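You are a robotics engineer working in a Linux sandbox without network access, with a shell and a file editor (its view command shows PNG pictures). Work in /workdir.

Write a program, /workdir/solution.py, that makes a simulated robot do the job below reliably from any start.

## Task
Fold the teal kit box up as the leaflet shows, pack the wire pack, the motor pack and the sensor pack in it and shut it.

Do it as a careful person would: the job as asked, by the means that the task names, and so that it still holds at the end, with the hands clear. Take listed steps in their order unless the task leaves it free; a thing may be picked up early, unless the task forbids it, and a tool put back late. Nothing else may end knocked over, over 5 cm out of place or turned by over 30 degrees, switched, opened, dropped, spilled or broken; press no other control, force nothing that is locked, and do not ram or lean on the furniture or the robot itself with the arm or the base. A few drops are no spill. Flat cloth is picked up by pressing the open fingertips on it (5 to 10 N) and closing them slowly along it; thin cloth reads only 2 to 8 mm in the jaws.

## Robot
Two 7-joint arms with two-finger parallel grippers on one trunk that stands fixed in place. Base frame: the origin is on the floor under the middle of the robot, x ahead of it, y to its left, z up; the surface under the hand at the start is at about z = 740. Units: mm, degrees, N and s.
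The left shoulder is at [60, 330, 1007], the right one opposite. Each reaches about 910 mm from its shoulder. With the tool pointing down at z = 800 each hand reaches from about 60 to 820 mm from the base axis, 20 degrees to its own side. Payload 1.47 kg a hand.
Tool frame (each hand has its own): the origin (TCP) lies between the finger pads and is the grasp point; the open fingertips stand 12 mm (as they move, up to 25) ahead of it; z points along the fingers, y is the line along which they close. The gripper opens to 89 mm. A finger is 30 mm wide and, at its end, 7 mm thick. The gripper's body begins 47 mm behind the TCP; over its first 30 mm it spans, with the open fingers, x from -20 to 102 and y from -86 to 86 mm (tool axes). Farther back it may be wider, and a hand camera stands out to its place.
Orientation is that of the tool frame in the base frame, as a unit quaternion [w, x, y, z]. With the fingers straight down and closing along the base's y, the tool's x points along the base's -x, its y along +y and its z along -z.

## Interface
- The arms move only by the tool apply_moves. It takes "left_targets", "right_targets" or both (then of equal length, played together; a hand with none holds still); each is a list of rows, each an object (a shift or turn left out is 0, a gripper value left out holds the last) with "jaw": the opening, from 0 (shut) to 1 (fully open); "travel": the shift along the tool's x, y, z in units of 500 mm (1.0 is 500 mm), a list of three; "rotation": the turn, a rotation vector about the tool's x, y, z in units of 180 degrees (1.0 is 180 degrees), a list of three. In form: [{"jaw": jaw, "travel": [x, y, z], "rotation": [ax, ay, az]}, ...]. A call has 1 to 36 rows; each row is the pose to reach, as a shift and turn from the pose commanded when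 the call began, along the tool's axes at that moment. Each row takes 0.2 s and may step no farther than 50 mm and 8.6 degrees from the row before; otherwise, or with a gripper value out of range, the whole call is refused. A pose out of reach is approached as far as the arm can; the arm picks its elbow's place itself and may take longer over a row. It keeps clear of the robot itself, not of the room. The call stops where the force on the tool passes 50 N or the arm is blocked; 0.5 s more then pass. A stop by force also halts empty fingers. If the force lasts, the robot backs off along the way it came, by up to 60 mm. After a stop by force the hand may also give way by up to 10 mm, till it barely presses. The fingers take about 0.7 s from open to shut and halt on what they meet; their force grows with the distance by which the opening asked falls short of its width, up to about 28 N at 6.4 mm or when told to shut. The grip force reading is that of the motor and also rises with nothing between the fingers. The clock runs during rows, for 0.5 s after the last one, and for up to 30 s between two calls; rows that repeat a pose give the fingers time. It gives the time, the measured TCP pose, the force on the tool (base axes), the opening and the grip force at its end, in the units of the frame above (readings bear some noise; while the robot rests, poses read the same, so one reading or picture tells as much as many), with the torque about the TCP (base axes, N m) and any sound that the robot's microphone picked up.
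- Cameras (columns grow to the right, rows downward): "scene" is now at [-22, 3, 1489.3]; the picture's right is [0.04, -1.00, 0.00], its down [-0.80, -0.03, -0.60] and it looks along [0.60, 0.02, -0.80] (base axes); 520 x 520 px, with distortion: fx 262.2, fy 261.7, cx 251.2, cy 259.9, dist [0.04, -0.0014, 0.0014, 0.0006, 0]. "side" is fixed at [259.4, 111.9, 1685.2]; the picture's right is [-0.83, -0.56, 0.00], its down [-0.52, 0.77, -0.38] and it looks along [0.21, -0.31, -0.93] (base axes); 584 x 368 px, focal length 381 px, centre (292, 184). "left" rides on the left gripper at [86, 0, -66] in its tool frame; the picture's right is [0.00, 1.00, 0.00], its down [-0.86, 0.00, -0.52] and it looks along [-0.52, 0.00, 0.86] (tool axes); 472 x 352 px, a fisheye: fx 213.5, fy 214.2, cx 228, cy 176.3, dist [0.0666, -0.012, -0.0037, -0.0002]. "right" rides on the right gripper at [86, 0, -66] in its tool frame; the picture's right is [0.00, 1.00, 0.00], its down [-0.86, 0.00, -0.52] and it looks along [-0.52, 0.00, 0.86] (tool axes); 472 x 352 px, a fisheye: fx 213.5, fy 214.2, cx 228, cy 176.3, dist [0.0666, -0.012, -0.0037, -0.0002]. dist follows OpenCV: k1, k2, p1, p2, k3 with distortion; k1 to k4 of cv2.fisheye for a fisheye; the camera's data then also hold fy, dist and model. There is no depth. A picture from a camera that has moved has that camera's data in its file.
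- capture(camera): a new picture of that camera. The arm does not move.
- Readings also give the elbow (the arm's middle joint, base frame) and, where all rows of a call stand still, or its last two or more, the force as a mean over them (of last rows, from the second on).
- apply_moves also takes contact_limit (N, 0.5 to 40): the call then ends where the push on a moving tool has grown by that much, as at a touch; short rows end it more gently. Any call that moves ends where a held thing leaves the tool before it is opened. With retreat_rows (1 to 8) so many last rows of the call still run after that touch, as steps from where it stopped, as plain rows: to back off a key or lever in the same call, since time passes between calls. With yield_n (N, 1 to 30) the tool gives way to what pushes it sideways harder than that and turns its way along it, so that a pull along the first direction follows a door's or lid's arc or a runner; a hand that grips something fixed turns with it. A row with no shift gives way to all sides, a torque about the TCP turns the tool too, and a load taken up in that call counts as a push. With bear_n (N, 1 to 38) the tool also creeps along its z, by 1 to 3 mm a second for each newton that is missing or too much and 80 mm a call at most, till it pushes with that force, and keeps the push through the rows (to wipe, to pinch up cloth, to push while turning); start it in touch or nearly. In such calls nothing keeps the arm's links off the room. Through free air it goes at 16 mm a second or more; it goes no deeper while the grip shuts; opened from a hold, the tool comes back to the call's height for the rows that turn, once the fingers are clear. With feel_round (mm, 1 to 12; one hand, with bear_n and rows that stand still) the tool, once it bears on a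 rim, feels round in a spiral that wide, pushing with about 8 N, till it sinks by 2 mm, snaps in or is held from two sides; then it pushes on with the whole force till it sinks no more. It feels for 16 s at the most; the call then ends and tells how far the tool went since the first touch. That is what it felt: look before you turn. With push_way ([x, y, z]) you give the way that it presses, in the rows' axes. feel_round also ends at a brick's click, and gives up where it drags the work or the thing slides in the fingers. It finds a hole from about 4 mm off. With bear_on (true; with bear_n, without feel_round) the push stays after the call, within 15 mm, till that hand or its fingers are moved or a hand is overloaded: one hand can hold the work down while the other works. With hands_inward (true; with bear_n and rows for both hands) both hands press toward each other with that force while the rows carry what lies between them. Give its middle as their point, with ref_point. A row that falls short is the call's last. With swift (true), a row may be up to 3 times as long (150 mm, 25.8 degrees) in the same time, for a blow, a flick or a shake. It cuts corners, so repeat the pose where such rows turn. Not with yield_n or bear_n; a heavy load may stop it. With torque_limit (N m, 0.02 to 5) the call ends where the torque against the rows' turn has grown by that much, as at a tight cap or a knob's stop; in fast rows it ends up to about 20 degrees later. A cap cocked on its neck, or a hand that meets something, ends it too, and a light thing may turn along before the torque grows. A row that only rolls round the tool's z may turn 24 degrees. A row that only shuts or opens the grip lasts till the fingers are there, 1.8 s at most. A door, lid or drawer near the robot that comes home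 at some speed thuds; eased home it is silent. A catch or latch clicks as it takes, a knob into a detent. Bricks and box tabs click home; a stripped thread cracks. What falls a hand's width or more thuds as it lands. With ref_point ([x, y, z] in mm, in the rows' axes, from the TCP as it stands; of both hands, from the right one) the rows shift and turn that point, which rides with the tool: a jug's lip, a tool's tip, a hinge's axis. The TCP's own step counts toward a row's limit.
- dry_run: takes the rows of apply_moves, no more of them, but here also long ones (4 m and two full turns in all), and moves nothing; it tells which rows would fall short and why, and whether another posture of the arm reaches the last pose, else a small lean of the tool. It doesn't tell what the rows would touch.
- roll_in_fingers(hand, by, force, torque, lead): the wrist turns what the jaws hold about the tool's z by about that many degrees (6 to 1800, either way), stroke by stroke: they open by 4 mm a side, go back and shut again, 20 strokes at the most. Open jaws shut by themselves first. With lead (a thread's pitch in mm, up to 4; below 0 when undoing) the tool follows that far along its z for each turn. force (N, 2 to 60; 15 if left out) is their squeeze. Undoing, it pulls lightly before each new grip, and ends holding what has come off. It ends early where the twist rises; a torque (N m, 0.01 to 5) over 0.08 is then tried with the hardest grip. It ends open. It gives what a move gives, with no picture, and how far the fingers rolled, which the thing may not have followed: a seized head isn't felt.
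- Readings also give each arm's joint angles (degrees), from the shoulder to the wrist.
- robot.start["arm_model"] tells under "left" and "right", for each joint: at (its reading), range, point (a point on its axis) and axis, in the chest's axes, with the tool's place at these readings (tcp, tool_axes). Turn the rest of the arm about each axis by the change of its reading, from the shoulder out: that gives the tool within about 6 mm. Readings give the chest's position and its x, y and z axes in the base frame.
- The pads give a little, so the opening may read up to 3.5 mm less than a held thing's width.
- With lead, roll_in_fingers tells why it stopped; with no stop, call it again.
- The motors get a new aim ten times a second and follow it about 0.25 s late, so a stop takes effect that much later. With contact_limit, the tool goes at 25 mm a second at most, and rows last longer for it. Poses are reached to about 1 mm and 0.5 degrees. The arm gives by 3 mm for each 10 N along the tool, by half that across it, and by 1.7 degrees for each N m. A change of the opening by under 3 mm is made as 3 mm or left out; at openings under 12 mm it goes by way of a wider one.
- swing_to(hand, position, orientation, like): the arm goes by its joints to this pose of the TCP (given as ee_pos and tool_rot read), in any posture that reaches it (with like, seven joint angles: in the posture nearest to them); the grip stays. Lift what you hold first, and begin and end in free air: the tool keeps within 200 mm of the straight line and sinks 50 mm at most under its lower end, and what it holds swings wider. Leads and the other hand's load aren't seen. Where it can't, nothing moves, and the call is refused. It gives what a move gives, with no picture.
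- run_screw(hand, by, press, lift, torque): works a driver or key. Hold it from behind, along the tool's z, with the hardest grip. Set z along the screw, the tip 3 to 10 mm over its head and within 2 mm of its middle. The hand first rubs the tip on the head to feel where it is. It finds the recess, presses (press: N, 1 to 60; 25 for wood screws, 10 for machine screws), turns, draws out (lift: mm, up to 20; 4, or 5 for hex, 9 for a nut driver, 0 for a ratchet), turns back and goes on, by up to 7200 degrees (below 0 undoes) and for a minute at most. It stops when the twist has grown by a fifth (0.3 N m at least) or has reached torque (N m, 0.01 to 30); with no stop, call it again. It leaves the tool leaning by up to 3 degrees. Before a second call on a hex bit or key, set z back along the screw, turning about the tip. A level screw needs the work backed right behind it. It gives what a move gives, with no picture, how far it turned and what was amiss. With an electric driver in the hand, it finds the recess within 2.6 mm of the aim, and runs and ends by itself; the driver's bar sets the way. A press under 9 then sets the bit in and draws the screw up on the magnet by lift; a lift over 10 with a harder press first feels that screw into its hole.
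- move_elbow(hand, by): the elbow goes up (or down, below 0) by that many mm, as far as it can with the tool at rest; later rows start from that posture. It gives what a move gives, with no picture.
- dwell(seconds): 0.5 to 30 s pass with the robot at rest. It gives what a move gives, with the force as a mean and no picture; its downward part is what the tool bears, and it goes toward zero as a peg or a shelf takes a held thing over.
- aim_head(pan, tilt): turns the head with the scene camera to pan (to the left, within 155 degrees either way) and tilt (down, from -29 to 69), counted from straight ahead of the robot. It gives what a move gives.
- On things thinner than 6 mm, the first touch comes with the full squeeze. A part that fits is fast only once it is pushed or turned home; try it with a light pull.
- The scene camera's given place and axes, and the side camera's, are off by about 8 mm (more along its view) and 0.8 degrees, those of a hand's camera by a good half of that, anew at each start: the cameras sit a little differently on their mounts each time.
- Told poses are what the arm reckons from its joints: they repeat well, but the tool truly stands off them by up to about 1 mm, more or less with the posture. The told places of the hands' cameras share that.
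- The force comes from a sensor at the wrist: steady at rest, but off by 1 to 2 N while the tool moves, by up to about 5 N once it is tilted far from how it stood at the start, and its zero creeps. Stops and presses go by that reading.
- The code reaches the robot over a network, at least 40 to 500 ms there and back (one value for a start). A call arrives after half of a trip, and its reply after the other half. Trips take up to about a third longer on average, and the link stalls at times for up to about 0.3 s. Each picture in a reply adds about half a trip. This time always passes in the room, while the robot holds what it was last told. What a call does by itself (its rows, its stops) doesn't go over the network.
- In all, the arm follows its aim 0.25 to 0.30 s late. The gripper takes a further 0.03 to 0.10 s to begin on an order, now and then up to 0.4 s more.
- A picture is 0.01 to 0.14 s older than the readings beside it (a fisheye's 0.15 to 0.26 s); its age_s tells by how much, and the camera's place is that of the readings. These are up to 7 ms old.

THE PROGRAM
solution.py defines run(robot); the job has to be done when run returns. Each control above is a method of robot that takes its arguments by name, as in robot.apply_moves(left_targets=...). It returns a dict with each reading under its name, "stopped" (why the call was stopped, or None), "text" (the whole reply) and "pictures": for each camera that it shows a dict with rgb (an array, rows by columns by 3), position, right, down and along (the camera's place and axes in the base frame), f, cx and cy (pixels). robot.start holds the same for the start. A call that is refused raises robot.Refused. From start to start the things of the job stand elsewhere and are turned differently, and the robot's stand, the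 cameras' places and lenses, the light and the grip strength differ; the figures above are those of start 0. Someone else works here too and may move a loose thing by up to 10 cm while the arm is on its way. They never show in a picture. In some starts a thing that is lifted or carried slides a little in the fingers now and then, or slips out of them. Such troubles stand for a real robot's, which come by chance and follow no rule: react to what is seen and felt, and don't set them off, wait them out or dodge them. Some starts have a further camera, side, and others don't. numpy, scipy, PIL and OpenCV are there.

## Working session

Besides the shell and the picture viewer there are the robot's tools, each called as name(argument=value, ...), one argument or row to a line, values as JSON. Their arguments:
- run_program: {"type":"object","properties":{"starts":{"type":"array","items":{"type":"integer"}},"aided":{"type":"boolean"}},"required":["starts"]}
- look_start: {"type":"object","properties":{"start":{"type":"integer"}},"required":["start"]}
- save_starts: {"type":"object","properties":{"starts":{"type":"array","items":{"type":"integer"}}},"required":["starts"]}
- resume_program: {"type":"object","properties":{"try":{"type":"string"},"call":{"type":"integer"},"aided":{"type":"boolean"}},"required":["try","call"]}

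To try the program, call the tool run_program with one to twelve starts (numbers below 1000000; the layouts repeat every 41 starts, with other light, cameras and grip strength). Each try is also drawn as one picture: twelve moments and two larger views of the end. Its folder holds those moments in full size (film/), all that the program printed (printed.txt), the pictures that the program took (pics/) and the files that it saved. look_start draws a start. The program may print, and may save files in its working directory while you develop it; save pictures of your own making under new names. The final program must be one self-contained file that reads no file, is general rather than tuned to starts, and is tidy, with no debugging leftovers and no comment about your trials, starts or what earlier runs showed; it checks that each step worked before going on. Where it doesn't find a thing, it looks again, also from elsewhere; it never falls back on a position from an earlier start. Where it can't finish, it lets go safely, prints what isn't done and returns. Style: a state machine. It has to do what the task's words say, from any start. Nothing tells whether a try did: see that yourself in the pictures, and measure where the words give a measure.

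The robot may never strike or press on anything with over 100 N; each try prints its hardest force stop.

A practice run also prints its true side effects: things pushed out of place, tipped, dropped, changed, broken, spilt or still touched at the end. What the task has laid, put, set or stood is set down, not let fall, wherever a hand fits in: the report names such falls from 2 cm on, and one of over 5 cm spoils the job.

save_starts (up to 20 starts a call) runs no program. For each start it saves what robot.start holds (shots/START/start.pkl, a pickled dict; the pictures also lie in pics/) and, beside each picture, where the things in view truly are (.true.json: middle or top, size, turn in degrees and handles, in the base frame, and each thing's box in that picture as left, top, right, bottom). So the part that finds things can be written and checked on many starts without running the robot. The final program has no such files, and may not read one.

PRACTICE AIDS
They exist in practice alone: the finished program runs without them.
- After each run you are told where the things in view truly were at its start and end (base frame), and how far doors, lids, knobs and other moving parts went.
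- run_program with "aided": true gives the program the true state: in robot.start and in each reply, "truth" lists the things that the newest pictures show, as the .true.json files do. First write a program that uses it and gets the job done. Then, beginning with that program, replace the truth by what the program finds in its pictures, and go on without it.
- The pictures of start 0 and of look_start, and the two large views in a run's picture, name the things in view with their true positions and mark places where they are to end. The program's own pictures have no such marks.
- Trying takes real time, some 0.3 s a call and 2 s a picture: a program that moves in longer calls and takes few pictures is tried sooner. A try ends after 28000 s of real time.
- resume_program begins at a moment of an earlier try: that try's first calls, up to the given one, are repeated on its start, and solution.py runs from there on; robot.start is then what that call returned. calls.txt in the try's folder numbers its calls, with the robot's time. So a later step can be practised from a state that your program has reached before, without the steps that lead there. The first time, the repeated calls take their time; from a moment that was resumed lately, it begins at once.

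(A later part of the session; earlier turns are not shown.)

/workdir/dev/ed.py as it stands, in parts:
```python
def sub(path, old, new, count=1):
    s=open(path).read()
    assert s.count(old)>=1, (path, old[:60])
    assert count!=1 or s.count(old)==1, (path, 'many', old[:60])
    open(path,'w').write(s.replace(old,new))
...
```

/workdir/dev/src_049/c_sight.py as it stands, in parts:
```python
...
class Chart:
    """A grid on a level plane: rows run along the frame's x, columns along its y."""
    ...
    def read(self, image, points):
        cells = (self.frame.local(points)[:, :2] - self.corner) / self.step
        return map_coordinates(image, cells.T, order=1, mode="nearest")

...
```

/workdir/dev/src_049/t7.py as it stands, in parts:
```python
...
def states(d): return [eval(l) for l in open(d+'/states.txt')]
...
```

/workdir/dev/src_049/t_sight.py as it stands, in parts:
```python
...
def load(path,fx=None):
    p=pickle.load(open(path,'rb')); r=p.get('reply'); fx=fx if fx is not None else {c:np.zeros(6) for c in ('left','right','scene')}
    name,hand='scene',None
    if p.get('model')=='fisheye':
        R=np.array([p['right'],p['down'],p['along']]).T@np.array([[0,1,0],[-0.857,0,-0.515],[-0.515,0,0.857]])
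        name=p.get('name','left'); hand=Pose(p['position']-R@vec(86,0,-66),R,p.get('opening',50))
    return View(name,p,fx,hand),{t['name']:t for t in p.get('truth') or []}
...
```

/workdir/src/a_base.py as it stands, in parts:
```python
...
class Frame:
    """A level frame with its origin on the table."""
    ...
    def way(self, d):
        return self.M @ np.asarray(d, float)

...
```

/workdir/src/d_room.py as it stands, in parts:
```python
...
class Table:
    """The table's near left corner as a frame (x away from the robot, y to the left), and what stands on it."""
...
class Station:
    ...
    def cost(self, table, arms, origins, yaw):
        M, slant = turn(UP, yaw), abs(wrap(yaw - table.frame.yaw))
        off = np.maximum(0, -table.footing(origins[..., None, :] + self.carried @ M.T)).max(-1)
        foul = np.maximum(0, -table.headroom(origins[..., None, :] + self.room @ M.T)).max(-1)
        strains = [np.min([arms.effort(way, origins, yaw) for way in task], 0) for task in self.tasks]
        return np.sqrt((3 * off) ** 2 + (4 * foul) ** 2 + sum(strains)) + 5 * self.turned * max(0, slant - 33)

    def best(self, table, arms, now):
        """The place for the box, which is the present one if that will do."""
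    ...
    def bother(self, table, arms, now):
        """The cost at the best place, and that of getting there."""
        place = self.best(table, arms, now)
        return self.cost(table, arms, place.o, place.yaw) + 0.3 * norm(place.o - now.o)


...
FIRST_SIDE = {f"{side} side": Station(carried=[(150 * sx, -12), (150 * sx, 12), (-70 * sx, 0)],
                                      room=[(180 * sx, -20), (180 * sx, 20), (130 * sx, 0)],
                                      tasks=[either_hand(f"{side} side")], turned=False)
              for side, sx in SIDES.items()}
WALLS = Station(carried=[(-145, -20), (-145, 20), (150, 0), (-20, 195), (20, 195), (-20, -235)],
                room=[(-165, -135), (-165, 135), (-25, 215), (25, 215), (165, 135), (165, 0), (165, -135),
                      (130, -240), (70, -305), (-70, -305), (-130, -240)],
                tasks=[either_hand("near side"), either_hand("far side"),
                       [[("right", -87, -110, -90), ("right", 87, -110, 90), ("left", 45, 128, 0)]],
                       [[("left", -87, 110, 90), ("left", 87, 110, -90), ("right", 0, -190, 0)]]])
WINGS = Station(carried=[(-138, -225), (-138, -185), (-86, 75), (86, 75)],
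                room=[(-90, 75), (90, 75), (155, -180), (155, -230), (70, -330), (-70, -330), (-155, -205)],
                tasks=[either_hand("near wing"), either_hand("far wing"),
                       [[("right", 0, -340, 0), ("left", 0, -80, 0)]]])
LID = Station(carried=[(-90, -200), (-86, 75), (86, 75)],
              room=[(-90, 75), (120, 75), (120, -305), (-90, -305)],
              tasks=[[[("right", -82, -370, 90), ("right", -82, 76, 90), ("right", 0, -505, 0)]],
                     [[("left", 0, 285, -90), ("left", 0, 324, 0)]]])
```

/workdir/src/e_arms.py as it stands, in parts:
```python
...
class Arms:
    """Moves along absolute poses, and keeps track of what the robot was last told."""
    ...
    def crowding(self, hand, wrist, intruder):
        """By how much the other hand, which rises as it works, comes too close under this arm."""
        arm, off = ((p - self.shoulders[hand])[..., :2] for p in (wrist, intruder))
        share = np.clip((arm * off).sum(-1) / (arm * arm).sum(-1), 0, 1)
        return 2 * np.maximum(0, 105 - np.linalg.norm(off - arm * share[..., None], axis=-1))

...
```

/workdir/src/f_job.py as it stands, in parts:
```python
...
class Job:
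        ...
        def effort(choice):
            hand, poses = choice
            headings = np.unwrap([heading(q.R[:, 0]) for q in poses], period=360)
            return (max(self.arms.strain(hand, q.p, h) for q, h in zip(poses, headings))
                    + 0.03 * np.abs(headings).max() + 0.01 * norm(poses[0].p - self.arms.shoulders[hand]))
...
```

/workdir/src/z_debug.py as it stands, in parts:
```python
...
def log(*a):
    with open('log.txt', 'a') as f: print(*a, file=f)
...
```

```bash
cd /workdir && cat T; cat src/z_debug.py; grep -n "HOLDS\|^FOLDS\|^VANT" -A3 src/b_model.py | head -50; ./T 056_start127 80 104 'NS|FS' b
```

```text
#!/bin/bash
# T run_start from to [regex of angles to keep]
awk -v a=$2 -v b=$3 '{n=substr($1,2)+0; if(n>=a&&n<=b) print}' /workdir/runs/$1/trace.txt | python3 -c "
import sys,re
for l in sys.stdin:
    h,t=l.rstrip().split('|'); w=h.split(); keep=re.findall(r'\b((?:${4:-XX})=\S+)',t); b=re.search(r'(T\d+ )?b\([^)]*\)',t)
    print((w[0]+' '+' '.join(w[2:])+' '+(b[0] if b and '$5' else '')+' '+' '.join(keep)).replace('-0 ','0 ').replace('-0)','0)'))"


# ================================================================ debug only
import pickle, time, traceback
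DBG = {'calls': 0, 'truth': {}, 'job': None, 'n': 0}
def log(*a):
    with open('log.txt', 'a') as f: print(*a, file=f)
def fv(v): return '(' + ' '.join('%.0f' % x for x in v) + ')'
def fv1(v): return '(' + ' '.join('%.1f' % x for x in v) + ')'
SH = {n: ''.join(w[0] for w in n.split()).upper() for n in PANELS}; SH.update({'flap': 'FLAP', 'lid': 'LID', 'far wing': 'FWG', 'near wing': 'NWG'})
def tname(n): return 'teal kit box ' + n.replace('near', 'right').replace('far', 'left').replace('wing', 'lid wing').replace('flap', 'lid flap')
def true_box():
    T = DBG['now']
    if 'teal kit box' not in T: return None
    b = T['teal kit box']; yaw = b['yaw'] - 180
    P = [(0, 0)]; Q = [b['centre'][:2]]
    for n, p in (('front wall', (0, 71.5)), ('back wall', (0, -71.5)), ('left side', (86.5, 0)), ('right side', (-86.5, 0))):
        t = T.get('teal kit box ' + n)
        if t: P.append(p); Q.append(t['pivot'][:2])
    P = np.array(P, float); Q = np.array(Q, float)
    if len(P) >= 3:
        a = P - P.mean(0); c = Q - Q.mean(0); y2 = np.degrees(np.arctan2((a[:, 0] * c[:, 1] - a[:, 1] * c[:, 0]).sum(), (a * c).sum()))
        yaw = yaw + np.clip(wrap(y2 - yaw), -0.5, 0.5)
    o = Q.mean(0) - turn(UP, yaw)[:2, :2] @ P.mean(0)
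    return Frame(o[0], o[1], 740, yaw)
def tang(n):
    t = DBG['truth'].get(tname(n)); return None if t is None else t['now']
def err(frame):
    B = true_box()
    return '' if B is None else 'err%s' % fv1([*B.local(frame.o)[:2], wrap(frame.yaw - B.yaw)])
class Spy:
    def __init__(self, robot):
        self.r, self.start, self.Refused = robot, robot.start, robot.Refused; self.eat(robot.start)
    def eat(self, d):
        if 'truth' in d:
            DBG['now'] = {t['name']: t for t in d['truth']}; DBG['truth'].update(DBG['now'])
        DBG.setdefault('now', {})
        if 'time' in d: DBG['t'] = d['time']
    def __getattr__(self, name):
        def call(**kw):
            try: d = getattr(self.r, name)(**kw)
            except self.Refused as e:
                log('   REFUSED', name, str(e)[:200]); raise
            DBG['calls'] += 1; self.eat(d)
            for l in d['text'].split('\n'):
                if any(w in l for w in ('heard', 'reach', 'stopped', 'slid')) and 'held thing' not in l and 'as much as' not in l and name != 'move_elbow': log('   ! #%d' % DBG['calls'], l[:190])
            if name == 'apply_moves' and DBG.get('trace'):
                J = DBG['job']; s = ''
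                B = true_box() or J.box.frame
                for h in HANDS:
                    if h + '_targets' in kw:
                        w, x, y, z = d[h + '_tool_rot']; q = Pose(d[h + '_ee_pos'], Rotation.from_quat([x, y, z, w]).as_matrix(), d[h + '_opening'])
                        s += ' %s%s F%s o%.0f' % (h[0].upper(), fv(B.local(q.tip)), fv(np.array(d[h + '_wrist_force']) @ B.M), q.opening)
                        a = unit(q.p - q.R[:, 2] * 246 - J.arms.shoulders[h]); e = np.array(d[h + '_elbow']) - J.arms.shoulders[h]; sd = unit(np.cross(UP, a)); s += ' e%.0f' % np.degrees(np.arctan2(e @ sd, e @ np.cross(a, sd)))
                    if DBG.get('joints'): s += ' j' + fv(d[h + '_joint angles'])
                tb = DBG['now'].get('teal kit box')
                tl = '' if not tb else (' T%d' % tb['tilt'] if tb['tilt'] else '') + ' b' + fv([*J.box.frame.local(B.o)[:2], wrap(B.yaw - J.box.frame.yaw)])
                with open('trace.txt', 'a') as f: print('#%d %s%s |' % (DBG['calls'], DBG['state'], s) + tl, ' '.join('%s=%.0f' % (SH[n], DBG['now'][tname(n)]['now']) for n in PANELS if tname(n) in DBG['now'] and abs(DBG['now'][tname(n)]['now']) >= 1), file=f)
            return d
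        return call
def wrapm(name, after):
    f = getattr(Job, name)
    def g(self, *a, **k):
        r = f(self, *a, **k); after(self, r, *a, **k); return r
    setattr(Job, name, g)
def a_view(J, v, name):
    DBG['unsure'] = list(J.unsure)
    DBG['n'] += 1; DBG['last'] = (DBG.get('last', []) + [v])[-2:]
    pickle.dump(dict(name=name, picture=v.picture, bulk=v.bulk, hand=v.hand and (v.hand.p, v.hand.R, v.hand.opening), fixes={k: x.copy() for k, x in J.fixes.items()}, truth=dict(DBG['truth']), now=DBG['now'],
                     box=(*J.box.frame.o, J.box.frame.yaw), angles=J.box.angles, state=DBG['state']), open('v%04d.pkl' % DBG['calls'], 'wb'))
def a_look(J, views, *a, **k):
    scanned, creases = DBG.pop('unsure', []), []
    log('  look #%d' % DBG['calls'], fv([*J.box.frame.o[:2], J.box.frame.yaw]), err(J.box.frame), 'ag%.2f' % agreement(DBG['last'], J.box),
        ' '.join('%s=%.0f/%s' % (SH[n], J.box.angles[n], tang(n)) for n in [*scanned, *creases]))
def a_glance(J, r, hand, *a, **k): log('  glance #%d' % DBG['calls'], err(J.box.frame), 'ag%.2f' % agreement(DBG['last'][-1:], J.box))
def a_pick(J, r, name, *a):
    t = DBG['truth'].get(name); f = J.packs[name]
    log('  pick #%d' % DBG['calls'], name, r[0], fv(f.o[:2]), t and 'err' + fv1([*(f.o[:2] - t['centre'][:2]), (f.yaw - t['yaw'] + 90) % 180 - 90]), 'o%.1f' % J.arms.pose(r[0]).opening)
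def a_slide(J, r, route): log('  slide', fv([*route[0].o[:2], route[0].yaw]), '->', fv([*route[-1].o[:2], route[-1].yaw]), err(route[-1]))
def a_drag(J, r, goal): log('  slide drag ->', fv(goal.o[:2]), err(goal))
def a_cal(J, r): log('  cal z%.1f' % J.box.frame.o[2], err(J.box.frame), 'table', fv([*J.table.frame.o[:2], J.table.frame.yaw]), fv(J.table.leaflet), list(J.packs).__len__())
for n_, f_ in (('view', a_view), ('look', a_look), ('glance', a_glance), ('pick', a_pick), ('slide', a_slide), ('drag', a_drag), ('calibrate', a_cal)): wrapm(n_, f_)
def F4(f): return (*map(float, f.o), float(f.yaw))
def dump(J):
    return dict(fixes={k: v.tolist() for k, v in J.fixes.items()}, box=F4(J.box.frame), angles={k: float(v) for k, v in J.box.angles.items()},
                table=J.table and (F4(J.table.frame), tuple(map(float, J.table.leaflet))), packs={k: F4(f) for k, f in J.packs.items()},
                told={h: (q.p.tolist(), q.R.tolist(), float(q.opening)) for h, q in J.arms.told.items()},
                rest={k: v for k, v in J.__dict__.items() if isinstance(v, (list, int, float, str, dict)) and k not in ('fixes', 'packs', 'packed', 'tries')}, tries=dict(J.tries), packed={k: v.tolist() for k, v in J.packed.items()})
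def restore(J, s):
    J.fixes.update({k: np.array(v) for k, v in s['fixes'].items()}); J.box = Box(Frame(*s['box']), s['angles'])
    if s['table']:
        J.table = Table.__new__(Table); J.table.frame = Frame(*s['table'][0]); J.table.leaflet = s['table'][1]; J.table.chart = Chart(J.table.frame, (-260, 560), (-1000, 260), 4.0)
    J.packs = {k: Frame(*f) for k, f in s['packs'].items()}; J.__dict__.update(s['rest']); J.packed = {k: np.array(v) for k, v in s.get('packed', {}).items()}
    J.tries = Counter(s.get('tries', {})); J.bends = {k: v[-1] if isinstance(v, list) else v for k, v in J.bends.items()}; next(J.vantages)
    J.arms.told = {h: Pose(p, np.array(R), o) for h, (p, R, o) in s['told'].items()}
class Halt(Exception): pass
STATES_ = [n for n in 'survey calibrate fold_sides turn_ears roll_front square_sides lock_front pack fold_wings fold_flap raise_lid shut_lid check recover'.split() + EXTRA if hasattr(Job, n)]
def wraps(name):
    f = getattr(Job, name)
    def g(self, *a):
        if RESUME and not DBG.get('resumed'):
            DBG['resumed'] = 1; restore(self, RESUME['job']); DBG['calls'] = RESUME['calls']; return RESUME['state']
        if name in STOP: raise Halt()
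        DBG['job'] = self; DBG['state'] = name
        with open('states.txt', 'a') as o: print(repr(dict(calls=DBG['calls'], state=name, job=dump(self))).replace('np.float64', ''), file=o)
        c = DBG['calls']; t = DBG['t']
        if name != DBG.get('prev'): log('%s #%d %.0fs' % (name, c, t))
        DBG['prev'] = name
        try: return f(self, *a)
        except Setback as e:
            log('  SETBACK #%d' % DBG['calls'], str(e)[:150]); raise
    setattr(Job, name, g)
for n_ in STATES_: wraps(n_)
real_run = run
def run(robot):
    DBG['trace'] = True; DBG['joints'] = bool(RESUME)
    t0 = time.process_time()
    try: real_run(Spy(robot))
    except Halt: pass
    except Exception:
        log(traceback.format_exc()[-900:])
    log('END %.0fs cpu %.0fs' % (DBG['t'], time.process_time() - t0), ' '.join('%s=%s' % (SH[n], tang(n)) for n in PANELS if tang(n)).replace('.0', ''))
13:FOLDS = {"near side": ((-86.5, 0, 0), -EX, 50.5), "far side": ((86.5, 0, 0), EX, 50.5),
14-         "near wing": ((-82, -205, 0), -EX, 43), "far wing": ((82, -205, 0), EX, 43),
15-         "flap": ((0, -256, 0), -EY, 43)}
16-# Where the other hand holds the card while a panel is folded across: its x, and how far the hand leans aside.
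17:HOLDS = {"near side": (62, 0), "far side": (-62, 0), "near wing": (58, 22), "far wing": (-58, 0)}
18-# The head's pan and tilt for an overview, and how far aside the hands wait meanwhile.
19:VANTAGES = ((-10, 56, 260), (-25, 52, 400), (10, 60, 330))
20-SHUT = {"back wall": 90, "lid": 90, "flap": 90}
21-LID_SHAPES = ({"back wall": 30, "lid": 3, "flap": 62}, {"back wall": 50, "lid": 30, "flap": 62}, SHUT)
22-COVER = (*SHUT, "near wing", "far wing")
#82 L(-62 0 10) F(0 0 0) o0 e12 b(0 1 0) NS=89
#83 L(-61 0 7) F(0 0 0) o0 e12 b(0 1 0) NS=89
#84 L(-61 1 2) F(-1 4 23) o0 e12 b(0 1 0) NS=89
#85 L(-61 1 2) F(-1 3 35) o0 e12 b(0 1 0) NS=89
#86 R(121 -1 102) F(0 0 0) o44 e-8 b(0 1 0) NS=89
#88 R(121 1 6) F(0 0 0) o44 e-9 b(0 -2 0) NS=89
#89 R(121 1 3) F(0 0 2) o44 e-9 b(0 -2 0) NS=89
#90 R(115 1 3) F(4 1 0) o44 e-9 b(0 -2 0) NS=89
#91 R(114 1 3) F(10 1 0) o45 e-9 b(0 -2 0) NS=89
#92 R(114 1 4) F(10 1 0) o45 e-9 b(0 -2 0) NS=89 FS=2
#93 R(113 1 13) F(12 1 -1) o46 e-9 b(0 -2 0) NS=89 FS=12
#94 R(110 1 23) F(11 1 1) o45 e-8 b(-1 -2 0) NS=89 FS=24
#95 R(105 1 32) F(10 0 2) o45 e-8 b(-1 -2 0) NS=89 FS=35
#96 R(98 1 39) F(9 0 4) o45 e-9 b(-1 -2 0) NS=89 FS=46
#97 R(91 1 45) F(9 -1 7) o45 e-9 b(-1 -2 0) NS=89 FS=57
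#98 R(82 1 50) F(7 -1 9) o45 e-8 b(-1 -2 0) NS=89 FS=68
#99 R(104 1 33) F(9 -1 6) o45 e-9 b(-1 -2 0) NS=89 FS=37
#100 R(130 3 36) F(0 0 0) o44 e-9 b(-1 -2 0) NS=89 FS=31
#101 R(152 5 21) F(-1 1 2) o0 e-11 b(-1 -2 0) NS=89 FS=31
#102 L(-62 2 149) F(0 0 1) o0 e3 b(-1 -2 0) NS=89 FS=31
#103 R(164 5 150) F(0 0 0) o0 e-10 b(-1 -2 0) NS=89 FS=31
#104 L(-62 2 255) F(0 1 0) o0 e-1 R(163 4 242) F(0 0 0) o0 e-8 b(-1 -2 0) NS=89 FS=31
```

View /workdir/runs/056_start127/film.png

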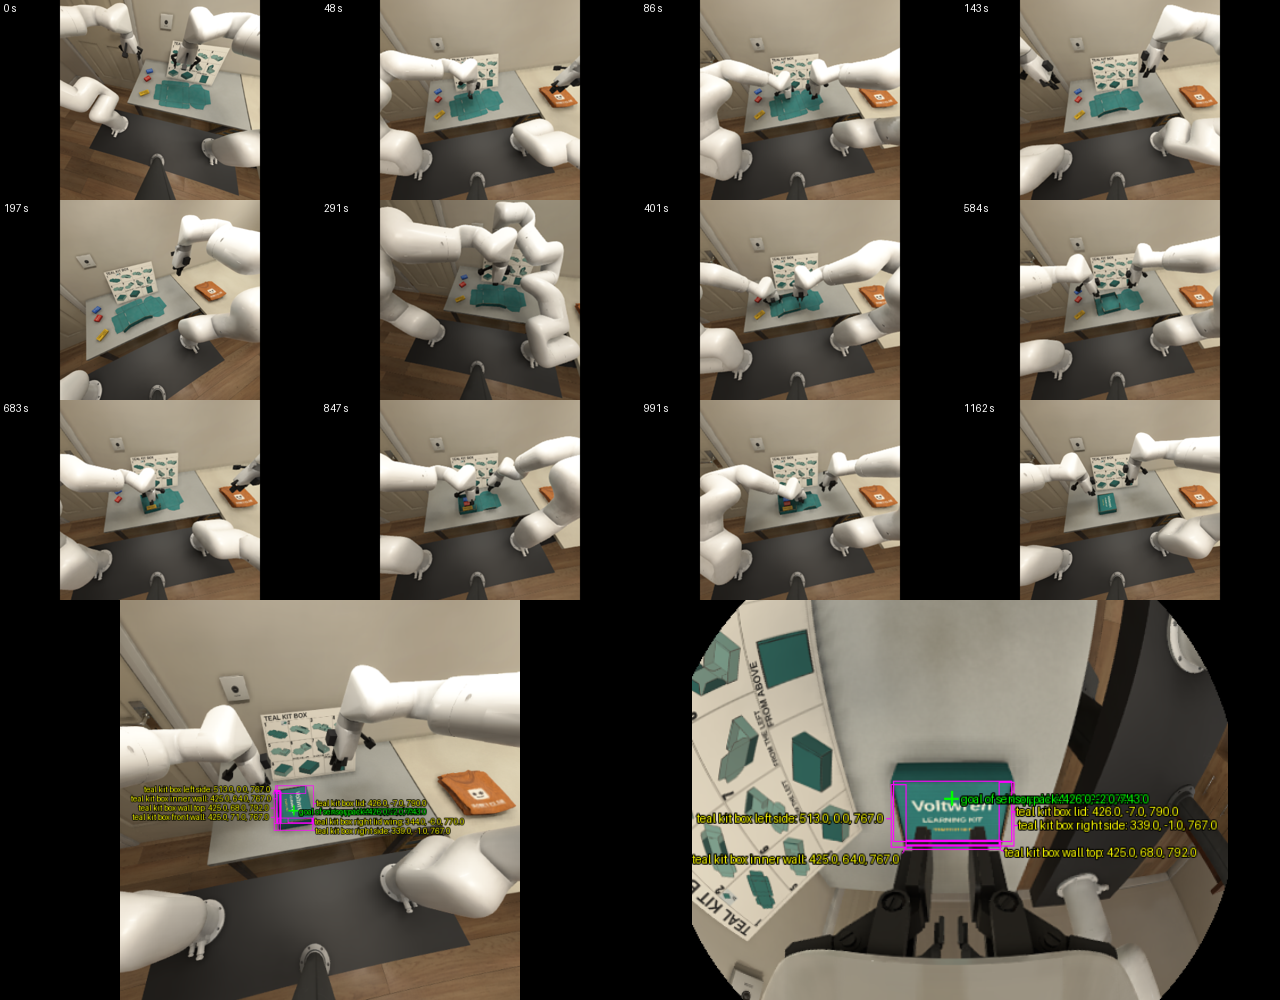

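```bash
cd /workdir && grep -n "cal z" runs/056_start127/log.txt; ./T 056_start127 120 131 'NS|FS' b; ./T 056_start127 148 156 'NS|FS' b;  ./T 056_start127 170 192 'NS|FS' b; cat src/t_sight.py | head -50; grep -i "leaflet" -r runs/056_start127/*.txt | head -5 | cut -c1-300
```

```text
3:  cal z739.7 err(0.4 -0.3 -0.2) table (238 343 0) (356 -708 -228) 3
#121 L(-62 -1 10) F(0 0 0) o0 e12 b(0 1 0) NS=89 FS=31
#122 L(-62 -1 7) F(0 0 0) o0 e12 b(0 1 0) NS=89 FS=31
#123 L(-62 1 2) F(-3 6 25) o0 e12 b(0 1 0) NS=89 FS=31
#124 L(-62 1 2) F(-1 2 35) o0 e12 b(0 1 0) NS=89 FS=31
#125 R(122 0 102) F(1 0 0) o46 e-8 b(0 1 0) NS=89 FS=31
#127 R(144 1 100) F(0 0 0) o0 e-10 b(0 -2 0) NS=89 FS=31
#128 R(149 1 17) F(-1 1 1) o0 e-10 b(0 -2 0) NS=89 FS=31
#129 L(-63 2 149) F(1 0 1) o0 e3 b(0 -2 0) NS=89 FS=31
#130 R(162 1 149) F(0 0 0) o0 e-9 b(0 -2 0) NS=89 FS=31
#131 L(-63 2 254) F(0 0 0) o0 e-1 R(163 0 243) F(0 0 0) o0 e-6 b(0 -2 0) NS=89 FS=31
#148 L(-61 -1 10) F(0 0 0) o0 e13 b(-1 1 0) NS=89 FS=31
#149 L(-60 -1 6) F(0 0 0) o0 e13 b(-1 1 0) NS=89 FS=31
#150 L(-61 0 2) F(-3 6 24) o0 e13 b(-1 1 0) NS=89 FS=31
#151 L(-61 0 2) F(-1 2 34) o0 e12 b(-1 1 0) NS=89 FS=31
#152 R(121 0 103) F(0 0 0) o46 e-9 b(-1 1 0) NS=89 FS=31
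#154 R(144 2 100) F(1 0 0) o0 e-11 b(0 -2 0) NS=89 FS=31
#155 R(150 3 17) F(-1 1 1) o0 e-11 b(0 -2 0) NS=89 FS=31
#156 L(-63 1 149) F(0 0 0) o0 e3 b(0 -2 0) NS=89 FS=31
#170 L(-12 87 256) F(0 1 0) o20 e-6 R(1 -163 255) F(0 0 0) o21 e3 b(-1 1 0) NS=89
#171 L(0 288 330) F(0 0 1) o40 e-2 R(-54 -222 330) F(0 0 0) o40 e3 b(0 1 0) NS=89
#174 L(-61 -1 83) F(0 0 1) o0 e8 R(61 -171 130) F(0 0 0) o46 e-1 b(-1 1 0) NS=89 FS=31
#177 L(-62 0 10) F(0 0 1) o0 e12 b(-1 1 0) NS=89 FS=31
#178 L(-62 -1 7) F(0 0 0) o0 e12 b(-1 1 0) NS=89 FS=31
#179 L(-62 0 3) F(-3 4 23) o0 e12 b(-1 1 0) NS=89 FS=31
#180 L(-62 0 2) F(-1 4 35) o0 e12 b(-1 1 0) NS=89 FS=31
#181 R(121 -1 103) F(0 1 0) o46 e-8 b(-1 1 0) NS=89 FS=31
#183 R(143 0 100) F(0 0 0) o0 e-10 b(1 -1 0) NS=88 FS=31
#184 R(144 0 8) F(-3 0 1) o0 e-10 b(1 -1 0) NS=88 FS=31
#185 R(60 1 27) F(6 0 6) o0 e-11 b(1 -1 0) NS=88 FS=140
#186 R(58 1 25) F(7 0 9) o0 e-11 b(1 -1 0) NS=88 FS=144
#187 R(56 1 23) F(8 0 11) o0 e-11 b(1 -1 0) NS=88 FS=147
#188 R(56 1 22) F(6 -1 12) o0 e-11 b(1 -1 0) NS=88 FS=149
#190 R(111 1 94) F(1 0 0) o0 e-10 b(0 -1 0) NS=88 FS=92
#191 R(63 -172 128) F(1 0 0) o0 e-1 b(0 -1 0) NS=88 FS=92
#192 L(-61 0 103) F(0 0 0) o0 e5 b(0 -1 0) NS=88 FS=92
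import sys,pickle,json,time,glob
src=''.join(open('/workdir/src/'+f).read() for f in ('a_base.py','b_model.py','c_sight.py','d_room.py','e_arms.py'))
exec(src)
from PIL import Image
np.set_printoptions(precision=2,suppress=True,linewidth=200)
def truth(s):
    T={}
    for f in glob.glob('/workdir/shots/%d/pics/*.true.json'%s):
        d=json.load(open(f))
        for t in (d if isinstance(d,list) else d.get('things',d)): T[t['name']]=t
    return T
def draw(view,box,k=2,reach=2):
    im=cv2.resize(np.asarray(view.picture['rgb']),None,fx=k,fy=k,interpolation=cv2.INTER_CUBIC)
    e=view.edges(box,reach); uv=view.camera.project(box.rim(view.camera.eye)[0])[0]
    for i in e.due: cv2.circle(im,tuple(np.round((uv[i]+0.5)*k-0.5).astype(int)),1,(255,255,0) if i in e.which else (255,0,0),-1)
    return im

def true_box(T):
    b=T['teal kit box']; yaw=b['yaw']-180
    P=[(0,0)];Q=[b['centre'][:2]]
    for n,p in (('front wall',(0,71.5)),('back wall',(0,-71.5)),('left side',(86.5,0)),('right side',(-86.5,0))):
        t=T.get('teal kit box '+n)
        if t: P.append(p); Q.append(t['pivot'][:2])
    P=np.array(P,float);Q=np.array(Q,float)
    if len(P)>=3:
        a=P-P.mean(0);c=Q-Q.mean(0); y2=np.degrees(np.arctan2((a[:,0]*c[:,1]-a[:,1]*c[:,0]).sum(),(a*c).sum()))
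        yaw=yaw+np.clip(wrap(y2-yaw),-0.5,0.5)
    o=Q.mean(0)-turn(UP,yaw)[:2,:2]@P.mean(0)
    B=Box(Frame(o[0],o[1],740,yaw))
    for n in PANELS:
        m='teal kit box '+n.replace('near','right').replace('far','left').replace('wing','lid wing').replace('flap','lid flap')
        if m in T: B.angles[n]=float(T[m]['now'])
    return B
def load(path,fx=None):
    p=pickle.load(open(path,'rb')); r=p.get('reply'); fx=fx if fx is not None else {c:np.zeros(6) for c in ('left','right','scene')}
    name,hand='scene',None
    if p.get('model')=='fisheye':
        R=np.array([p['right'],p['down'],p['along']]).T@np.array([[0,1,0],[-0.857,0,-0.515],[-0.515,0,0.857]])
        name=p.get('name','left'); hand=Pose(p['position']-R@vec(86,0,-66),R,p.get('opening',50))
    return View(name,p,fx,hand),{t['name']:t for t in p.get('truth') or []}
def sheet(ims,path,cols=3):
    h=max(i.shape[0] for i in ims); w=max(i.shape[1] for i in ims)
    ims=[np.pad(i,((0,h-i.shape[0]),(0,w-i.shape[1]),(0,0))) for i in ims]
    while len(ims)%cols: ims.append(ims[0]*0)
    Image.fromarray(np.vstack([np.hstack(ims[i:i+cols]) for i in range(0,len(ims),cols)])).save(path)
def lv(path):
    d=pickle.load(open(path,'rb')); v=View(d['name'],d['picture'],d['fixes'],d['hand'] and Pose(*d['hand']),d.get('bulk',()))
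    return v,Box(Frame(*d['box']),d['angles']),d
```

```bash
cd /workdir && python3 - <<'E'
import json,glob
print(glob.glob('shots/4/*'), glob.glob('shots/4/pics/*'))
for f in glob.glob('shots/4/pics/*scene.true.json'):
    d=json.load(open(f))
    for t in d if isinstance(d,list) else d.get('things',d):
        if 'box' not in t['name']: print(t)
E
ls runs/056_start127 | head -30; cat dev/ed.py
```

```text
['shots/4/start.pkl', 'shots/4/pics'] ['shots/4/pics/000_scene.png', 'shots/4/pics/000_left.json', 'shots/4/pics/000_left.png', 'shots/4/pics/000_side.true.json', 'shots/4/pics/000_scene.json', 'shots/4/pics/000_scene.true.json', 'shots/4/pics/000_right.true.json', 'shots/4/pics/000_right.png', 'shots/4/pics/000_left.true.json', 'shots/4/pics/000_side.json', 'shots/4/pics/000_right.json', 'shots/4/pics/000_side.png']
{'name': 'wire pack', 'centre': [366.0, 233.0, 749.0], 'size': [84.0, 36.0, 18.0], 'yaw': 128.0, 'tilt': 0, 'foot_top_z': [740.0, 758.0], 'box': [192, 269, 221, 290]}
{'name': 'motor pack', 'centre': [526.0, 251.0, 751.0], 'size': [56.0, 40.0, 22.0], 'yaw': -37.0, 'tilt': 0, 'foot_top_z': [740.0, 762.0], 'box': [205, 232, 225, 249]}
{'name': 'sensor pack', 'centre': [625.0, 259.0, 749.0], 'size': [62.0, 42.0, 18.0], 'yaw': 125.0, 'tilt': 0, 'foot_top_z': [740.0, 758.0], 'box': [210, 213, 229, 228]}
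calls.txt
film
film.png
log.txt
pics
printed.txt
solution.py
states.txt
trace.txt
v0006.pkl
v0008.pkl
v0011.pkl
v0013.pkl
v0015.pkl
v0027.pkl
v0030.pkl
v0032.pkl
v0034.pkl
v0048.pkl
v0073.pkl
v0074.pkl
v0087.pkl
v0110.pkl
v0112.pkl
v0113.pkl
v0126.pkl
v0137.pkl
v0139.pkl
v0140.pkl
v0153.pkl
def sub(path, old, new, count=1):
    s=open(path).read()
    assert s.count(old)>=1, (path, old[:60])
    assert count!=1 or s.count(old)==1, (path, 'many', old[:60])
    open(path,'w').write(s.replace(old,new))
def between(path, a, b, new):
    s=open(path).read(); i=s.index(a); j=s.index(b,i) if b else len(s)
    open(path,'w').write(s[:i]+new+s[j:])
A,B,C,D,E,J,Z=['/workdir/src/'+f for f in 'a_base.py b_model.py c_sight.py d_room.py e_arms.py f_job.py z_debug.py'.split()]
```

```bash
cd /workdir && ./T 056_start146 350 390 'NWG' ; sed -n 353,366p runs/056_start146/calls.txt | cut -c1-160; python3 - <<'E'
import re,glob,os
# all near wing folds in the recent runs: worker, box place, elbows
for d in sorted(glob.glob('runs/049_*')+glob.glob('runs/051_*')+glob.glob('runs/056_*')):
    S=[eval(l) for l in open(d+'/states.txt')]
    W=[s for s in S if s['state']=='fold_wings']
    if len(W)<2: continue
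    box=W[1]['job']['box']
    L=[l for l in open(d+'/trace.txt') if ' fold_wings ' in l]
    out=[]
    for l in L:
        m=re.match(r'#(\d+) \S+ ([LR])\((-?\d+) (-?\d+) (-?\d+)\) F\((\S+) (\S+) (\S+)\) o(\d+) e(-?\d+) \|',l)
        if not m: continue
        if int(m[8])>30 and int(m[3])>30 and int(m[4])<-150: h=(m[2],m[10])
        if int(m[3])<-95 and int(m[4])<-150 and int(m[5])>85 and int(m[9])>40 and 'NWG' not in l: out.append('%s%s|%s%s'%(*h,m[2],m[10]))
    sb=open(d+'/log.txt').read().count("can't get")
    print(d[5:],'%.0f %.0f %.0f'%(box[0],box[1],box[3]),'tab%.0f'%W[1]['job']['table'][0][3],sorted(set(out)),sb or '')
E
```

```text
#352 L(-60 -37 130) F(1 -1 0) o43 e7 R(59 -207 85) F(0 0 0) o0 e3  
#355 R(58 -206 12) F(0 0 0) o0 e4  
#356 R(58 -205 9) F(0 0 0) o0 e4  
#357 R(57 -206 3) F(-4 0 18) o0 e4  
#358 R(57 -206 3) F(-1 1 31) o0 e4  
#359 R(57 -206 3) F(-2 1 37) o0 e4  
#360 L(-106 -200 103) F(1 0 0) o43 e17  
#361 L(-108 -200 104) F(1 0 0) o43 e17  
#362 L(-108 -200 103) F(1 0 0) o43 e17  
#363 L(-108 -200 103) F(1 0 0) o43 e17  
#364 R(56 -230 149) F(0 0 0) o0 e1  
#365 L(-108 -200 210) F(1 -1 0) o43 e15 R(56 -230 258) F(0 0 0) o0 e0  
#366 L(-114 -200 256) F(1 0 0) o43 e15 R(56 -229 257) F(0 0 0) o0 e0  
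#367 L(-57 408 330) F(1 0 0) o40 e11 R(-62 -384 330) F(0 0 0) o40 e-9  
#372 L(1 83 183) F(1 0 0) o22 e-1 R(1 -166 179) F(0 0 0) o21 e5  
#375 L(1 83 256) F(1 0 0) o22 e-4 R(1 -166 256) F(0 0 0) o21 e7  
#376 L(-61 263 329) F(1 0 0) o40 e-9 R(-62 -249 330) F(0 0 0) o40 e9  
#379 L(-60 -36 129) F(1 0 0) o43 e7 R(58 -208 86) F(0 0 0) o0 e2  
#382 R(57 -206 12) F(0 0 0) o0 e3  
#383 R(57 -206 10) F(0 0 0) o0 e4  
#384 R(56 -206 3) F(-3 1 20) o0 e4  
#385 R(57 -206 3) F(-1 1 32) o0 e4  
#386 R(56 -206 3) F(0 1 36) o0 e3  
#387 L(-106 -197 103) F(1 0 0) o43 e16  
#388 L(-107 -199 104) F(1 0 0) o43 e17  
#389 L(-107 -199 103) F(1 0 0) o43 e17  
#390 L(-107 -199 103) F(1 0 0) o43 e16  
353 720.6 s move_elbow
354 721.5 s move_elbow
355 725.1 s apply_moves
356 726.1 s apply_moves
357 728.0 s apply_moves
358 729.5 s apply_moves
359 730.5 s apply_moves
360 732.4 s apply_moves
361 733.2 s apply_moves
362 734.2 s apply_moves
363 735.0 s apply_moves
364 737.3 s apply_moves
365 738.9 s apply_moves
366 740.1 s apply_moves
049_start28 409 -5 0 tab0 ['R-3|L19'] 
049_start42 403 72 47 tab44 ['L4|R1'] 
049_start43 381 -24 -5 tab0 ['R8|L-2'] 
049_start46 372 25 -3 tab-0 ['R4|L-14'] 
049_start54 384 -45 -6 tab-0 ['R12|L-4', 'R2|L7'] 1
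049_start57 393 -24 -3 tab0 ['R1|L20'] 1
049_start60 371 -36 -6 tab0 ['R4|L-12'] 
049_start62 411 -4 1 tab0 [] 
049_start63 408 -7 0 tab0 ['R2|L-2'] 
049_start73 403 11 -0 tab0 ['R8|L15'] 
049_start75 408 -5 0 tab0 ['R4|L14'] 
049_start77 404 9 0 tab0 ['R4|L9'] 
051_start101 378 -36 -5 tab0 ['R8|L0'] 
051_start102 486 -14 1 tab0 ['L15|R-1'] 
051_start103 407 -1 0 tab0 ['R-1|L20', 'R8|L3', 'R8|L4'] 1
051_start105 454 -5 0 tab0 ['R-6|L23', 'R12|L-5'] 1
051_start109 492 -11 0 tab0 ['L17|R12'] 
051_start113 464 -5 0 tab0 ['R-3|L1'] 
051_start114 404 1 0 tab0 ['R4|L-4'] 
051_start116 409 -16 -2 tab2 ['R5|L12'] 
051_start118 402 9 -0 tab0 ['R2|L1'] 
051_start83 408 78 47 tab44 ['L5|R1'] 
051_start93 391 -20 -2 tab0 ['R-5|L19'] 
051_start95 378 -16 -4 tab-1 ['R15|L-4', 'R1|L18'] 1
056_start124 407 70 47 tab44 ['L5|R-0'] 
056_start125 376 37 -2 tab0 ['R3|L15'] 
056_start127 427 -5 0 tab0 ['R4|L18'] 
056_start128 371 27 -3 tab-0 ['R3|L16'] 
056_start134 389 -24 -3 tab0 ['R4|L19'] 
056_start136 383 -40 -6 tab-0 ['R4|L21'] 
056_start139 392 -24 -3 tab0 ['R4|L20'] 
056_start144 418 0 1 tab1 ['R4|L19'] 
056_start146 461 -8 -0 tab0 ['R3|L16', 'R3|L17', 'R4|L16', 'R4|L17'] 10
056_start151 407 -11 -1 tab-0 ['R4|L19'] 
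056_start154 454 5 2 tab2 ['R3|L17', 'R4|L16', 'R4|L17'] 4
056_start159 402 8 -0 tab0 ['R4|L19'] 
```

```bash
cd /workdir && cat src/t14.py; python3 - <<'E'
import re,glob,os,numpy as np
for d in sorted(glob.glob('runs/056_*')+glob.glob('runs/051_start113')):
    L=[l for l in open(d+'/trace.txt') if ' fold_sides ' in l]
    S=[eval(l) for l in open(d+'/states.txt')]
    out=[]
    for l in L:
        m=re.match(r'#(\d+) \S+ ([LR])\((-?\d+) (-?\d+) (-?\d+)\) F\((\S+) (\S+) (\S+)\) o(\d+) e(-?\d+) \|',l)
        if not m: continue
        if int(m[8])>30 and abs(int(m[3]))>50: h=(m[2],m[10])
        if abs(int(m[3]))>105 and abs(int(m[4]))<10 and int(m[5])>85 and int(m[9])>40:
            box=[s for s in S if s['calls']>int(m[1])][0]['job']['box']
            out.append('%s hold %s%s work %s%s (%.0f %.0f %.0f)'%('near' if int(m[3])<0 else 'far',*h,m[2],m[10],box[0],box[1],box[3]))
    print(d[5:],' ; '.join(dict.fromkeys(out)))
E
```

```text
exec(open('/workdir/src/t_sight.py').read())
import os,re
class R: pass
seen={}
for d in sorted(glob.glob('/workdir/runs/04[3-9]_*')):
    s=int(d.split('start')[-1]); 
    try: S=[x for x in map(eval,open(d+'/states.txt')) if x['state']=='fold_sides'][0]
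    except Exception: continue
    if S['calls']>45: continue
    seen.setdefault(s%41,[]).append(S['job'])
for L in sorted(seen):
    r=R(); r.start=pickle.load(open('/workdir/shots/%d/start.pkl'%L,'rb')); arms=Arms(r); T=truth(L)
    j=seen[L][-1]; t=Table.__new__(Table); t.frame=Frame(*j['table'][0]); t.leaflet=j['table'][1]; t.chart=Chart(t.frame,(-260,560),(-1000,260),4.0)
    f=Frame(*j['box']); out=[]
    FS={f"{side} side": Station(carried=[(150*sx,-12),(150*sx,12),(-70*sx,0)],room=[(180*sx,-20),(180*sx,20),(130*sx,0)],tasks=[either_hand(f"{side} side")],turned=False) for side,sx in SIDES.items()}
    G={n:FS[n].best(t,arms,f) for n in FS}
    old=min(FS,key=lambda n:FS[n].cost(t,arms,f.o,f.yaw))
    name=min(FS,key=lambda n:FS[n].cost(t,arms,G[n].o,f.yaw)+0.3*norm(G[n].o-f.o))
    if name!=old or norm(G[name].o-f.o)>0 or FS[name].cost(t,arms,f.o,f.yaw)>5: print(L,old[:4],name[:4],['%s c%.0f->%.0f %s'%(n[:4],FS[n].cost(t,arms,f.o,f.yaw),FS[n].cost(t,arms,G[n].o,f.yaw),(G[n].o-f.o)[:2].round()) for n in FS])
051_start113 far hold L-29 work R4 (450 -241 2) ; near hold L-28 work R5 (459 -145 0) ; near hold L14 work R17 (463 -146 1)
056_start124 near hold L4 work R-0 (569 -65 17) ; far hold R-8 work L12 (513 -14 29)
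056_start125 far hold R4 work L5 (331 -97 17) ; near hold L10 work R20 (358 -24 1)
056_start127 near hold L9 work R10 (431 -30 6) ; far hold L12 work R-8 (430 -27 6) ; far hold L12 work R-8 (429 -28 6) ; far hold L12 work R-9 (430 -28 6) ; far hold L12 work R-8 (430 -31 6)
056_start128 near hold R-5 work L5 (354 -121 -6) ; far hold L12 work R-10 (355 -24 -0)
056_start134 far hold L8 work R-2 (346 -176 4) ; near hold L11 work R17 (371 -39 1)
056_start136 far hold L14 work R-0 (348 -269 -6) ; near hold L11 work R22 (365 -52 -3)
056_start139 far hold R3 work L11 (345 -104 23) ; near hold L10 work R16 (381 -48 0)
056_start144 far hold R4 work L24 (380 -196 22) ; near hold L11 work R19 (415 -104 -2)
056_start146 far hold L3 work R-1 (456 -246 2) ; near hold L11 work R13 (458 -148 0)
056_start151 near hold R-6 work L-1 (417 -71 -19) ; far hold L14 work R-7 (404 -72 -1)
056_start154 far hold L7 work R-1 (440 -240 3) ; near hold L10 work R12 (460 -146 2)
056_start159 near hold R-3 work L13 (395 -202 -15) ; far hold L14 work R-7 (405 -86 -6)
```

```bash
cd /workdir && cp -r src dev/src_056 && cat > src/t16.py <<'E'
exec(open('/workdir/src/t_sight.py').read())
import os,re
class R: pass
seen={}
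for d in sorted(glob.glob('/workdir/runs/04[3-9]_*')+glob.glob('/workdir/runs/05*')):
    s=int(d.split('start')[-1])
    try: S=[x for x in map(eval,open(d+'/states.txt')) if x['state']=='fold_sides'][0]
    except Exception: continue
    if S['calls']>45: continue
    seen.setdefault(s%41,[]).append(S['job'])
for L in sorted(seen):
    r=R(); r.start=pickle.load(open('/workdir/shots/%d/start.pkl'%L,'rb')); arms=Arms(r)
    j=seen[L][-1]; t=Table.__new__(Table); t.frame=Frame(*j['table'][0]); t.leaflet=j['table'][1]; t.chart=Chart(t.frame,(-260,560),(-1000,260),4.0)
    f=Frame(*j['box']); out=[]
    name=min(FIRST_SIDE,key=lambda n:FIRST_SIDE[n].bother(t,arms,f))
    for nm,st in ((name[0],FIRST_SIDE[name]),('WA',WALLS),('WI',WINGS),('L',LID)):
        g=st.best(t,arms,f); 
        ws=''.join(min(task,key=lambda way: arms.effort(way,g.o,g.yaw)+(way[0][0]=='left'))[0][0][0] for task in st.tasks if len(task)>1)
        out.append('%s%s c%.0f%s'%(nm,'=' if g is f else '(%.0f %.0f %.0f)'%(*g.o[:2],g.yaw),st.cost(t,arms,g.o,g.yaw),ws)); f=g
    print(L,' '.join(out))
E
python3 src/t16.py > /tmp/before.txt
python3 - <<'E'
exec(open('dev/ed.py').read())
sub(D,"(165, 135), (165, 0), (165, -135),\n                      (130, -240)","(165, 135), (180, 20), (180, -20),\n                      (165, -135), (130, -240)")
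sub(B,'"near wing": (58, 22)','"near wing": (58, 32)')
sub(E,"np.maximum(0, 105 - np.linalg","np.maximum(0, 120 - np.linalg")
E
python3 src/t16.py > /tmp/after.txt; paste -d'\n' /tmp/before.txt /tmp/after.txt | awk 'NR%2{a=$0;next}{print a; if($0!=a) print "   ->"$0}'
```

```text
0 f= c0r WA(458 -74 -6) c0rr WI(453 -4 0) c0lr L= c0
   ->0 f= c0r WA(458 -54 -6) c0rr WI(453 -14 0) c0lr L= c0
1 n(550 -56 14) c0r WA(516 -13 29) c0rl WI(407 70 47) c0rl L(486 90 26) c0
2 f= c0l WA(357 -24 0) c0rr WI(376 37 -2) c0lr L(402 -78 0) c0
   ->2 f= c0l WA(356 21 0) c0rr WI(376 42 -2) c0lr L(400 162 0) c0
3 n= c0l WA(361 -21 -2) c0rr WI= c11lr L(402 -71 1) c0
   ->3 n= c11l WA(356 -7 1) c0rr WI(374 54 -2) c0lr L(402 -71 1) c0
4 n= c0r WA= c5rr WI(426 -5 0) c0lr L= c0
   ->4 n= c0r WA(417 -31 0) c0rr WI= c11lr L= c0
5 n= c0l WA(357 -23 -0) c0rr WI(373 27 -4) c0lr L(402 -94 -0) c0
   ->5 n= c0l WA(342 -8 -0) c0rr WI(373 27 -4) c0lr L(402 -94 -0) c0
6 f= c0r WA(363 -27 -1) c0rr WI(378 -8 -4) c0lr L(407 -88 -1) c0
   ->6 f= c0r WA(348 -12 -1) c0rr WI(378 -3 -4) c0lr L(407 -88 -1) c0
7 n= c0l WA(354 -16 -4) c0lr WI= c11lr L(388 -122 -1) c0
   ->7 n= c0l WA(355 14 -4) c0lr WI= c10lr L(388 -122 -1) c0
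8 n= c0l WA(362 -29 0) c0rr WI(382 6 -3) c0lr L(407 -74 0) c0
   ->8 n= c0l WA(352 -19 0) c0rr WI(382 6 -3) c0lr L(407 -74 0) c0
9 f= c0r WA(448 -140 -0) c0rr WI(454 -10 -0) c0lr L= c0
   ->9 f= c0r WA(444 10 -24) c2lr WI(454 10 -0) c0lr L= c0
10 f= c0r WA(444 -10 0) c0rr WI= c0lr L= c0
   ->10 f= c0r WA(444 150 0) c2ll WI= c0rr L= c0
11 f(356 -178 1) c0r WA(371 -38 0) c0rr WI(391 -23 -3) c0lr L(416 -48 0) c0
   ->11 f(356 -178 1) c0r WA(361 12 0) c0rr WI(381 12 -3) c0lr L(416 -48 0) c0
12 n= c0l WA(409 -99 0) c0rr WI(413 -4 0) c0lr L= c2
   ->12 n= c0l WA(407 41 0) c0rr WI= c0lr L= c12
13 f= c4r WA(364 -52 -4) c7rr WI(384 -42 -6) c0lr L(403 -87 -0) c0
   ->13 f= c4r WA(354 -46 -0) c11rr WI(374 18 -4) c0lr L(403 -87 -0) c0
14 n= c0l WA(456 20 -6) c0rr WI(451 20 0) c0lr L= c0
   ->14 n= c0l WA(456 40 -6) c0lr WI(451 40 0) c0rr L= c0
15 n= c0r WA(413 -101 0) c0rr WI(413 -6 0) c0lr L= c5
   ->15 n= c0r WA(403 -91 0) c0rr WI(418 -16 0) c0lr L= c0
16 f= c0l WA(377 -48 0) c0rr WI(392 -23 -3) c0lr L(422 -28 0) c0
   ->16 f= c0l WA(362 -28 0) c0rr WI(387 -13 -3) c0lr L(422 -28 0) c0
17 n= c0l WA(402 -93 0) c0rr WI(412 -8 0) c0lr L= c6
   ->17 n= c0l WA(407 67 -3) c0lr WI= c0lr L(427 82 0) c0
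18 n= c0r WA(413 -108 0) c0rr WI(413 -8 0) c0lr L= c5
   ->18 n= c0r WA(408 72 0) c0rr WI= c0lr L(428 77 0) c0
19 f(380 -131 2) c0r WA(389 -56 -14) c0lr WI(379 -36 -6) c0lr L(394 -91 0) c0
20 f(468 -170 10) c0r WA(458 -145 0) c0rr WI(488 -15 0) c0rr L= c0
   ->20 f(468 -170 10) c0r WA(458 -145 0) c0rr WI(458 -20 0) c0lr L= c0
21 f(380 -195 22) c0l WA(413 -104 -2) c0rr WI(416 1 1) c0lr L= c0
   ->21 f(380 -195 22) c0l WA(413 -84 -2) c0rr WI(417 -9 1) c0lr L= c0
22 n= c0r WA= c0rr WI(409 -7 0) c0lr L= c9
   ->22 n= c0r WA(404 83 0) c0rr WI= c0lr L(429 83 0) c0
23 f= c18r WA(456 -147 0) c0rr WI(456 -7 0) c0lr L= c0
   ->23 f= c18r WA(456 -37 0) c0rr WI= c10lr L= c0
24 n= c3l WA(354 -20 -0) c0rr WI(374 20 -4) c0lr L(398 -100 -0) c0
   ->24 f(338 -144 -2) c0r WA(344 -9 -0) c0rr WI(374 20 -4) c0lr L(398 -100 -0) c0
25 f= c0r WA(404 -63 0) c0rr WI(409 -8 0) c0lr L= c8
   ->25 f= c0r WA(404 82 0) c0rr WI= c0lr L(424 97 0) c0
26 f= c0r WA(361 -27 -1) c0rr WI(376 -2 -4) c0lr L(405 -93 -1) c0
   ->26 f= c0r WA(356 -2 -1) c0rr WI(376 3 -4) c0lr L(405 -93 -1) c0
27 n= c3r WA(499 -104 0) c0rr WI(493 -9 0) c0rr L= c0
   ->27 n= c3r WA(498 86 0) c0ll WI= c0rr L= c0
28 n= c0l WA(406 -71 -0) c0rr WI(407 -11 -0) c0lr L(427 -21 -0) c0
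   ->28 n= c0l WA(396 -71 -0) c0rr WI(407 -16 -0) c0lr L(427 -21 -0) c0
29 f= c1l WA(456 -150 0) c0rr WI(456 -5 0) c0lr L= c0
   ->29 f= c1l WA(456 5 0) c0rr WI= c0lr L= c0
30 f= c0r WA(369 -34 -1) c0rr WI(384 -30 -4) c0lr L(413 -75 -1) c0
   ->30 f= c0r WA(354 -19 -1) c0rr WI(379 -10 -4) c0lr L(413 -75 -1) c0
31 f(451 -240 1) c0r WA(459 -145 2) c0rr WI(455 5 2) c0lr L= c0
   ->31 f(451 -240 1) c0r WA(458 -105 2) c0rr WI(460 -10 2) c0lr L= c0
32 f= c0r WA(409 -88 -6) c0rr WI(404 2 0) c0lr L(429 2 0) c0
33 f= c0r WA(454 -144 0) c0rr WI(454 -4 0) c0lr L= c0
   ->33 f= c0r WA(459 101 -3) c0ll WI= c0rr L= c0
34 f(379 -166 1) c0r WA(407 -70 -4) c0rr WI(410 -15 -2) c0lr L(415 -15 2) c0
   ->34 f(379 -166 1) c0r WA(406 -50 -4) c0rr WI(411 -20 -2) c0lr L(416 -20 2) c0
35 f= c0r WA(460 -69 0) c0rr WI(460 -4 0) c0lr L= c0
   ->35 f= c0r WA(460 86 0) c0ll WI= c0rr L= c0
36 n= c20l WA(408 -86 -6) c0rr WI(403 9 0) c0lr L(428 4 0) c0
37 f= c0r WA(451 -145 0) c0rr WI(451 -5 0) c0lr L= c0
   ->37 f= c0r WA(456 20 -3) c0rr WI= c0lr L= c0
38 f= c0r WA(455 -128 0) c0rr WI(454 -3 0) c0lr L= c0
   ->38 f= c0r WA(454 37 0) c0rl WI= c0rr L= c0
39 n= c0r WA= c11rr WI(407 -9 -0) c0lr L(427 -19 -0) c0
   ->39 n= c0r WA(387 -64 -0) c0rr WI(407 -14 -0) c0lr L(427 -19 -0) c0
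40 n= c0r WA(419 -67 0) c0rr WI(419 -2 0) c0lr L= c0
   ->40 n= c0r WA(409 -67 0) c0rr WI(414 -12 0) c0lr L= c0
```

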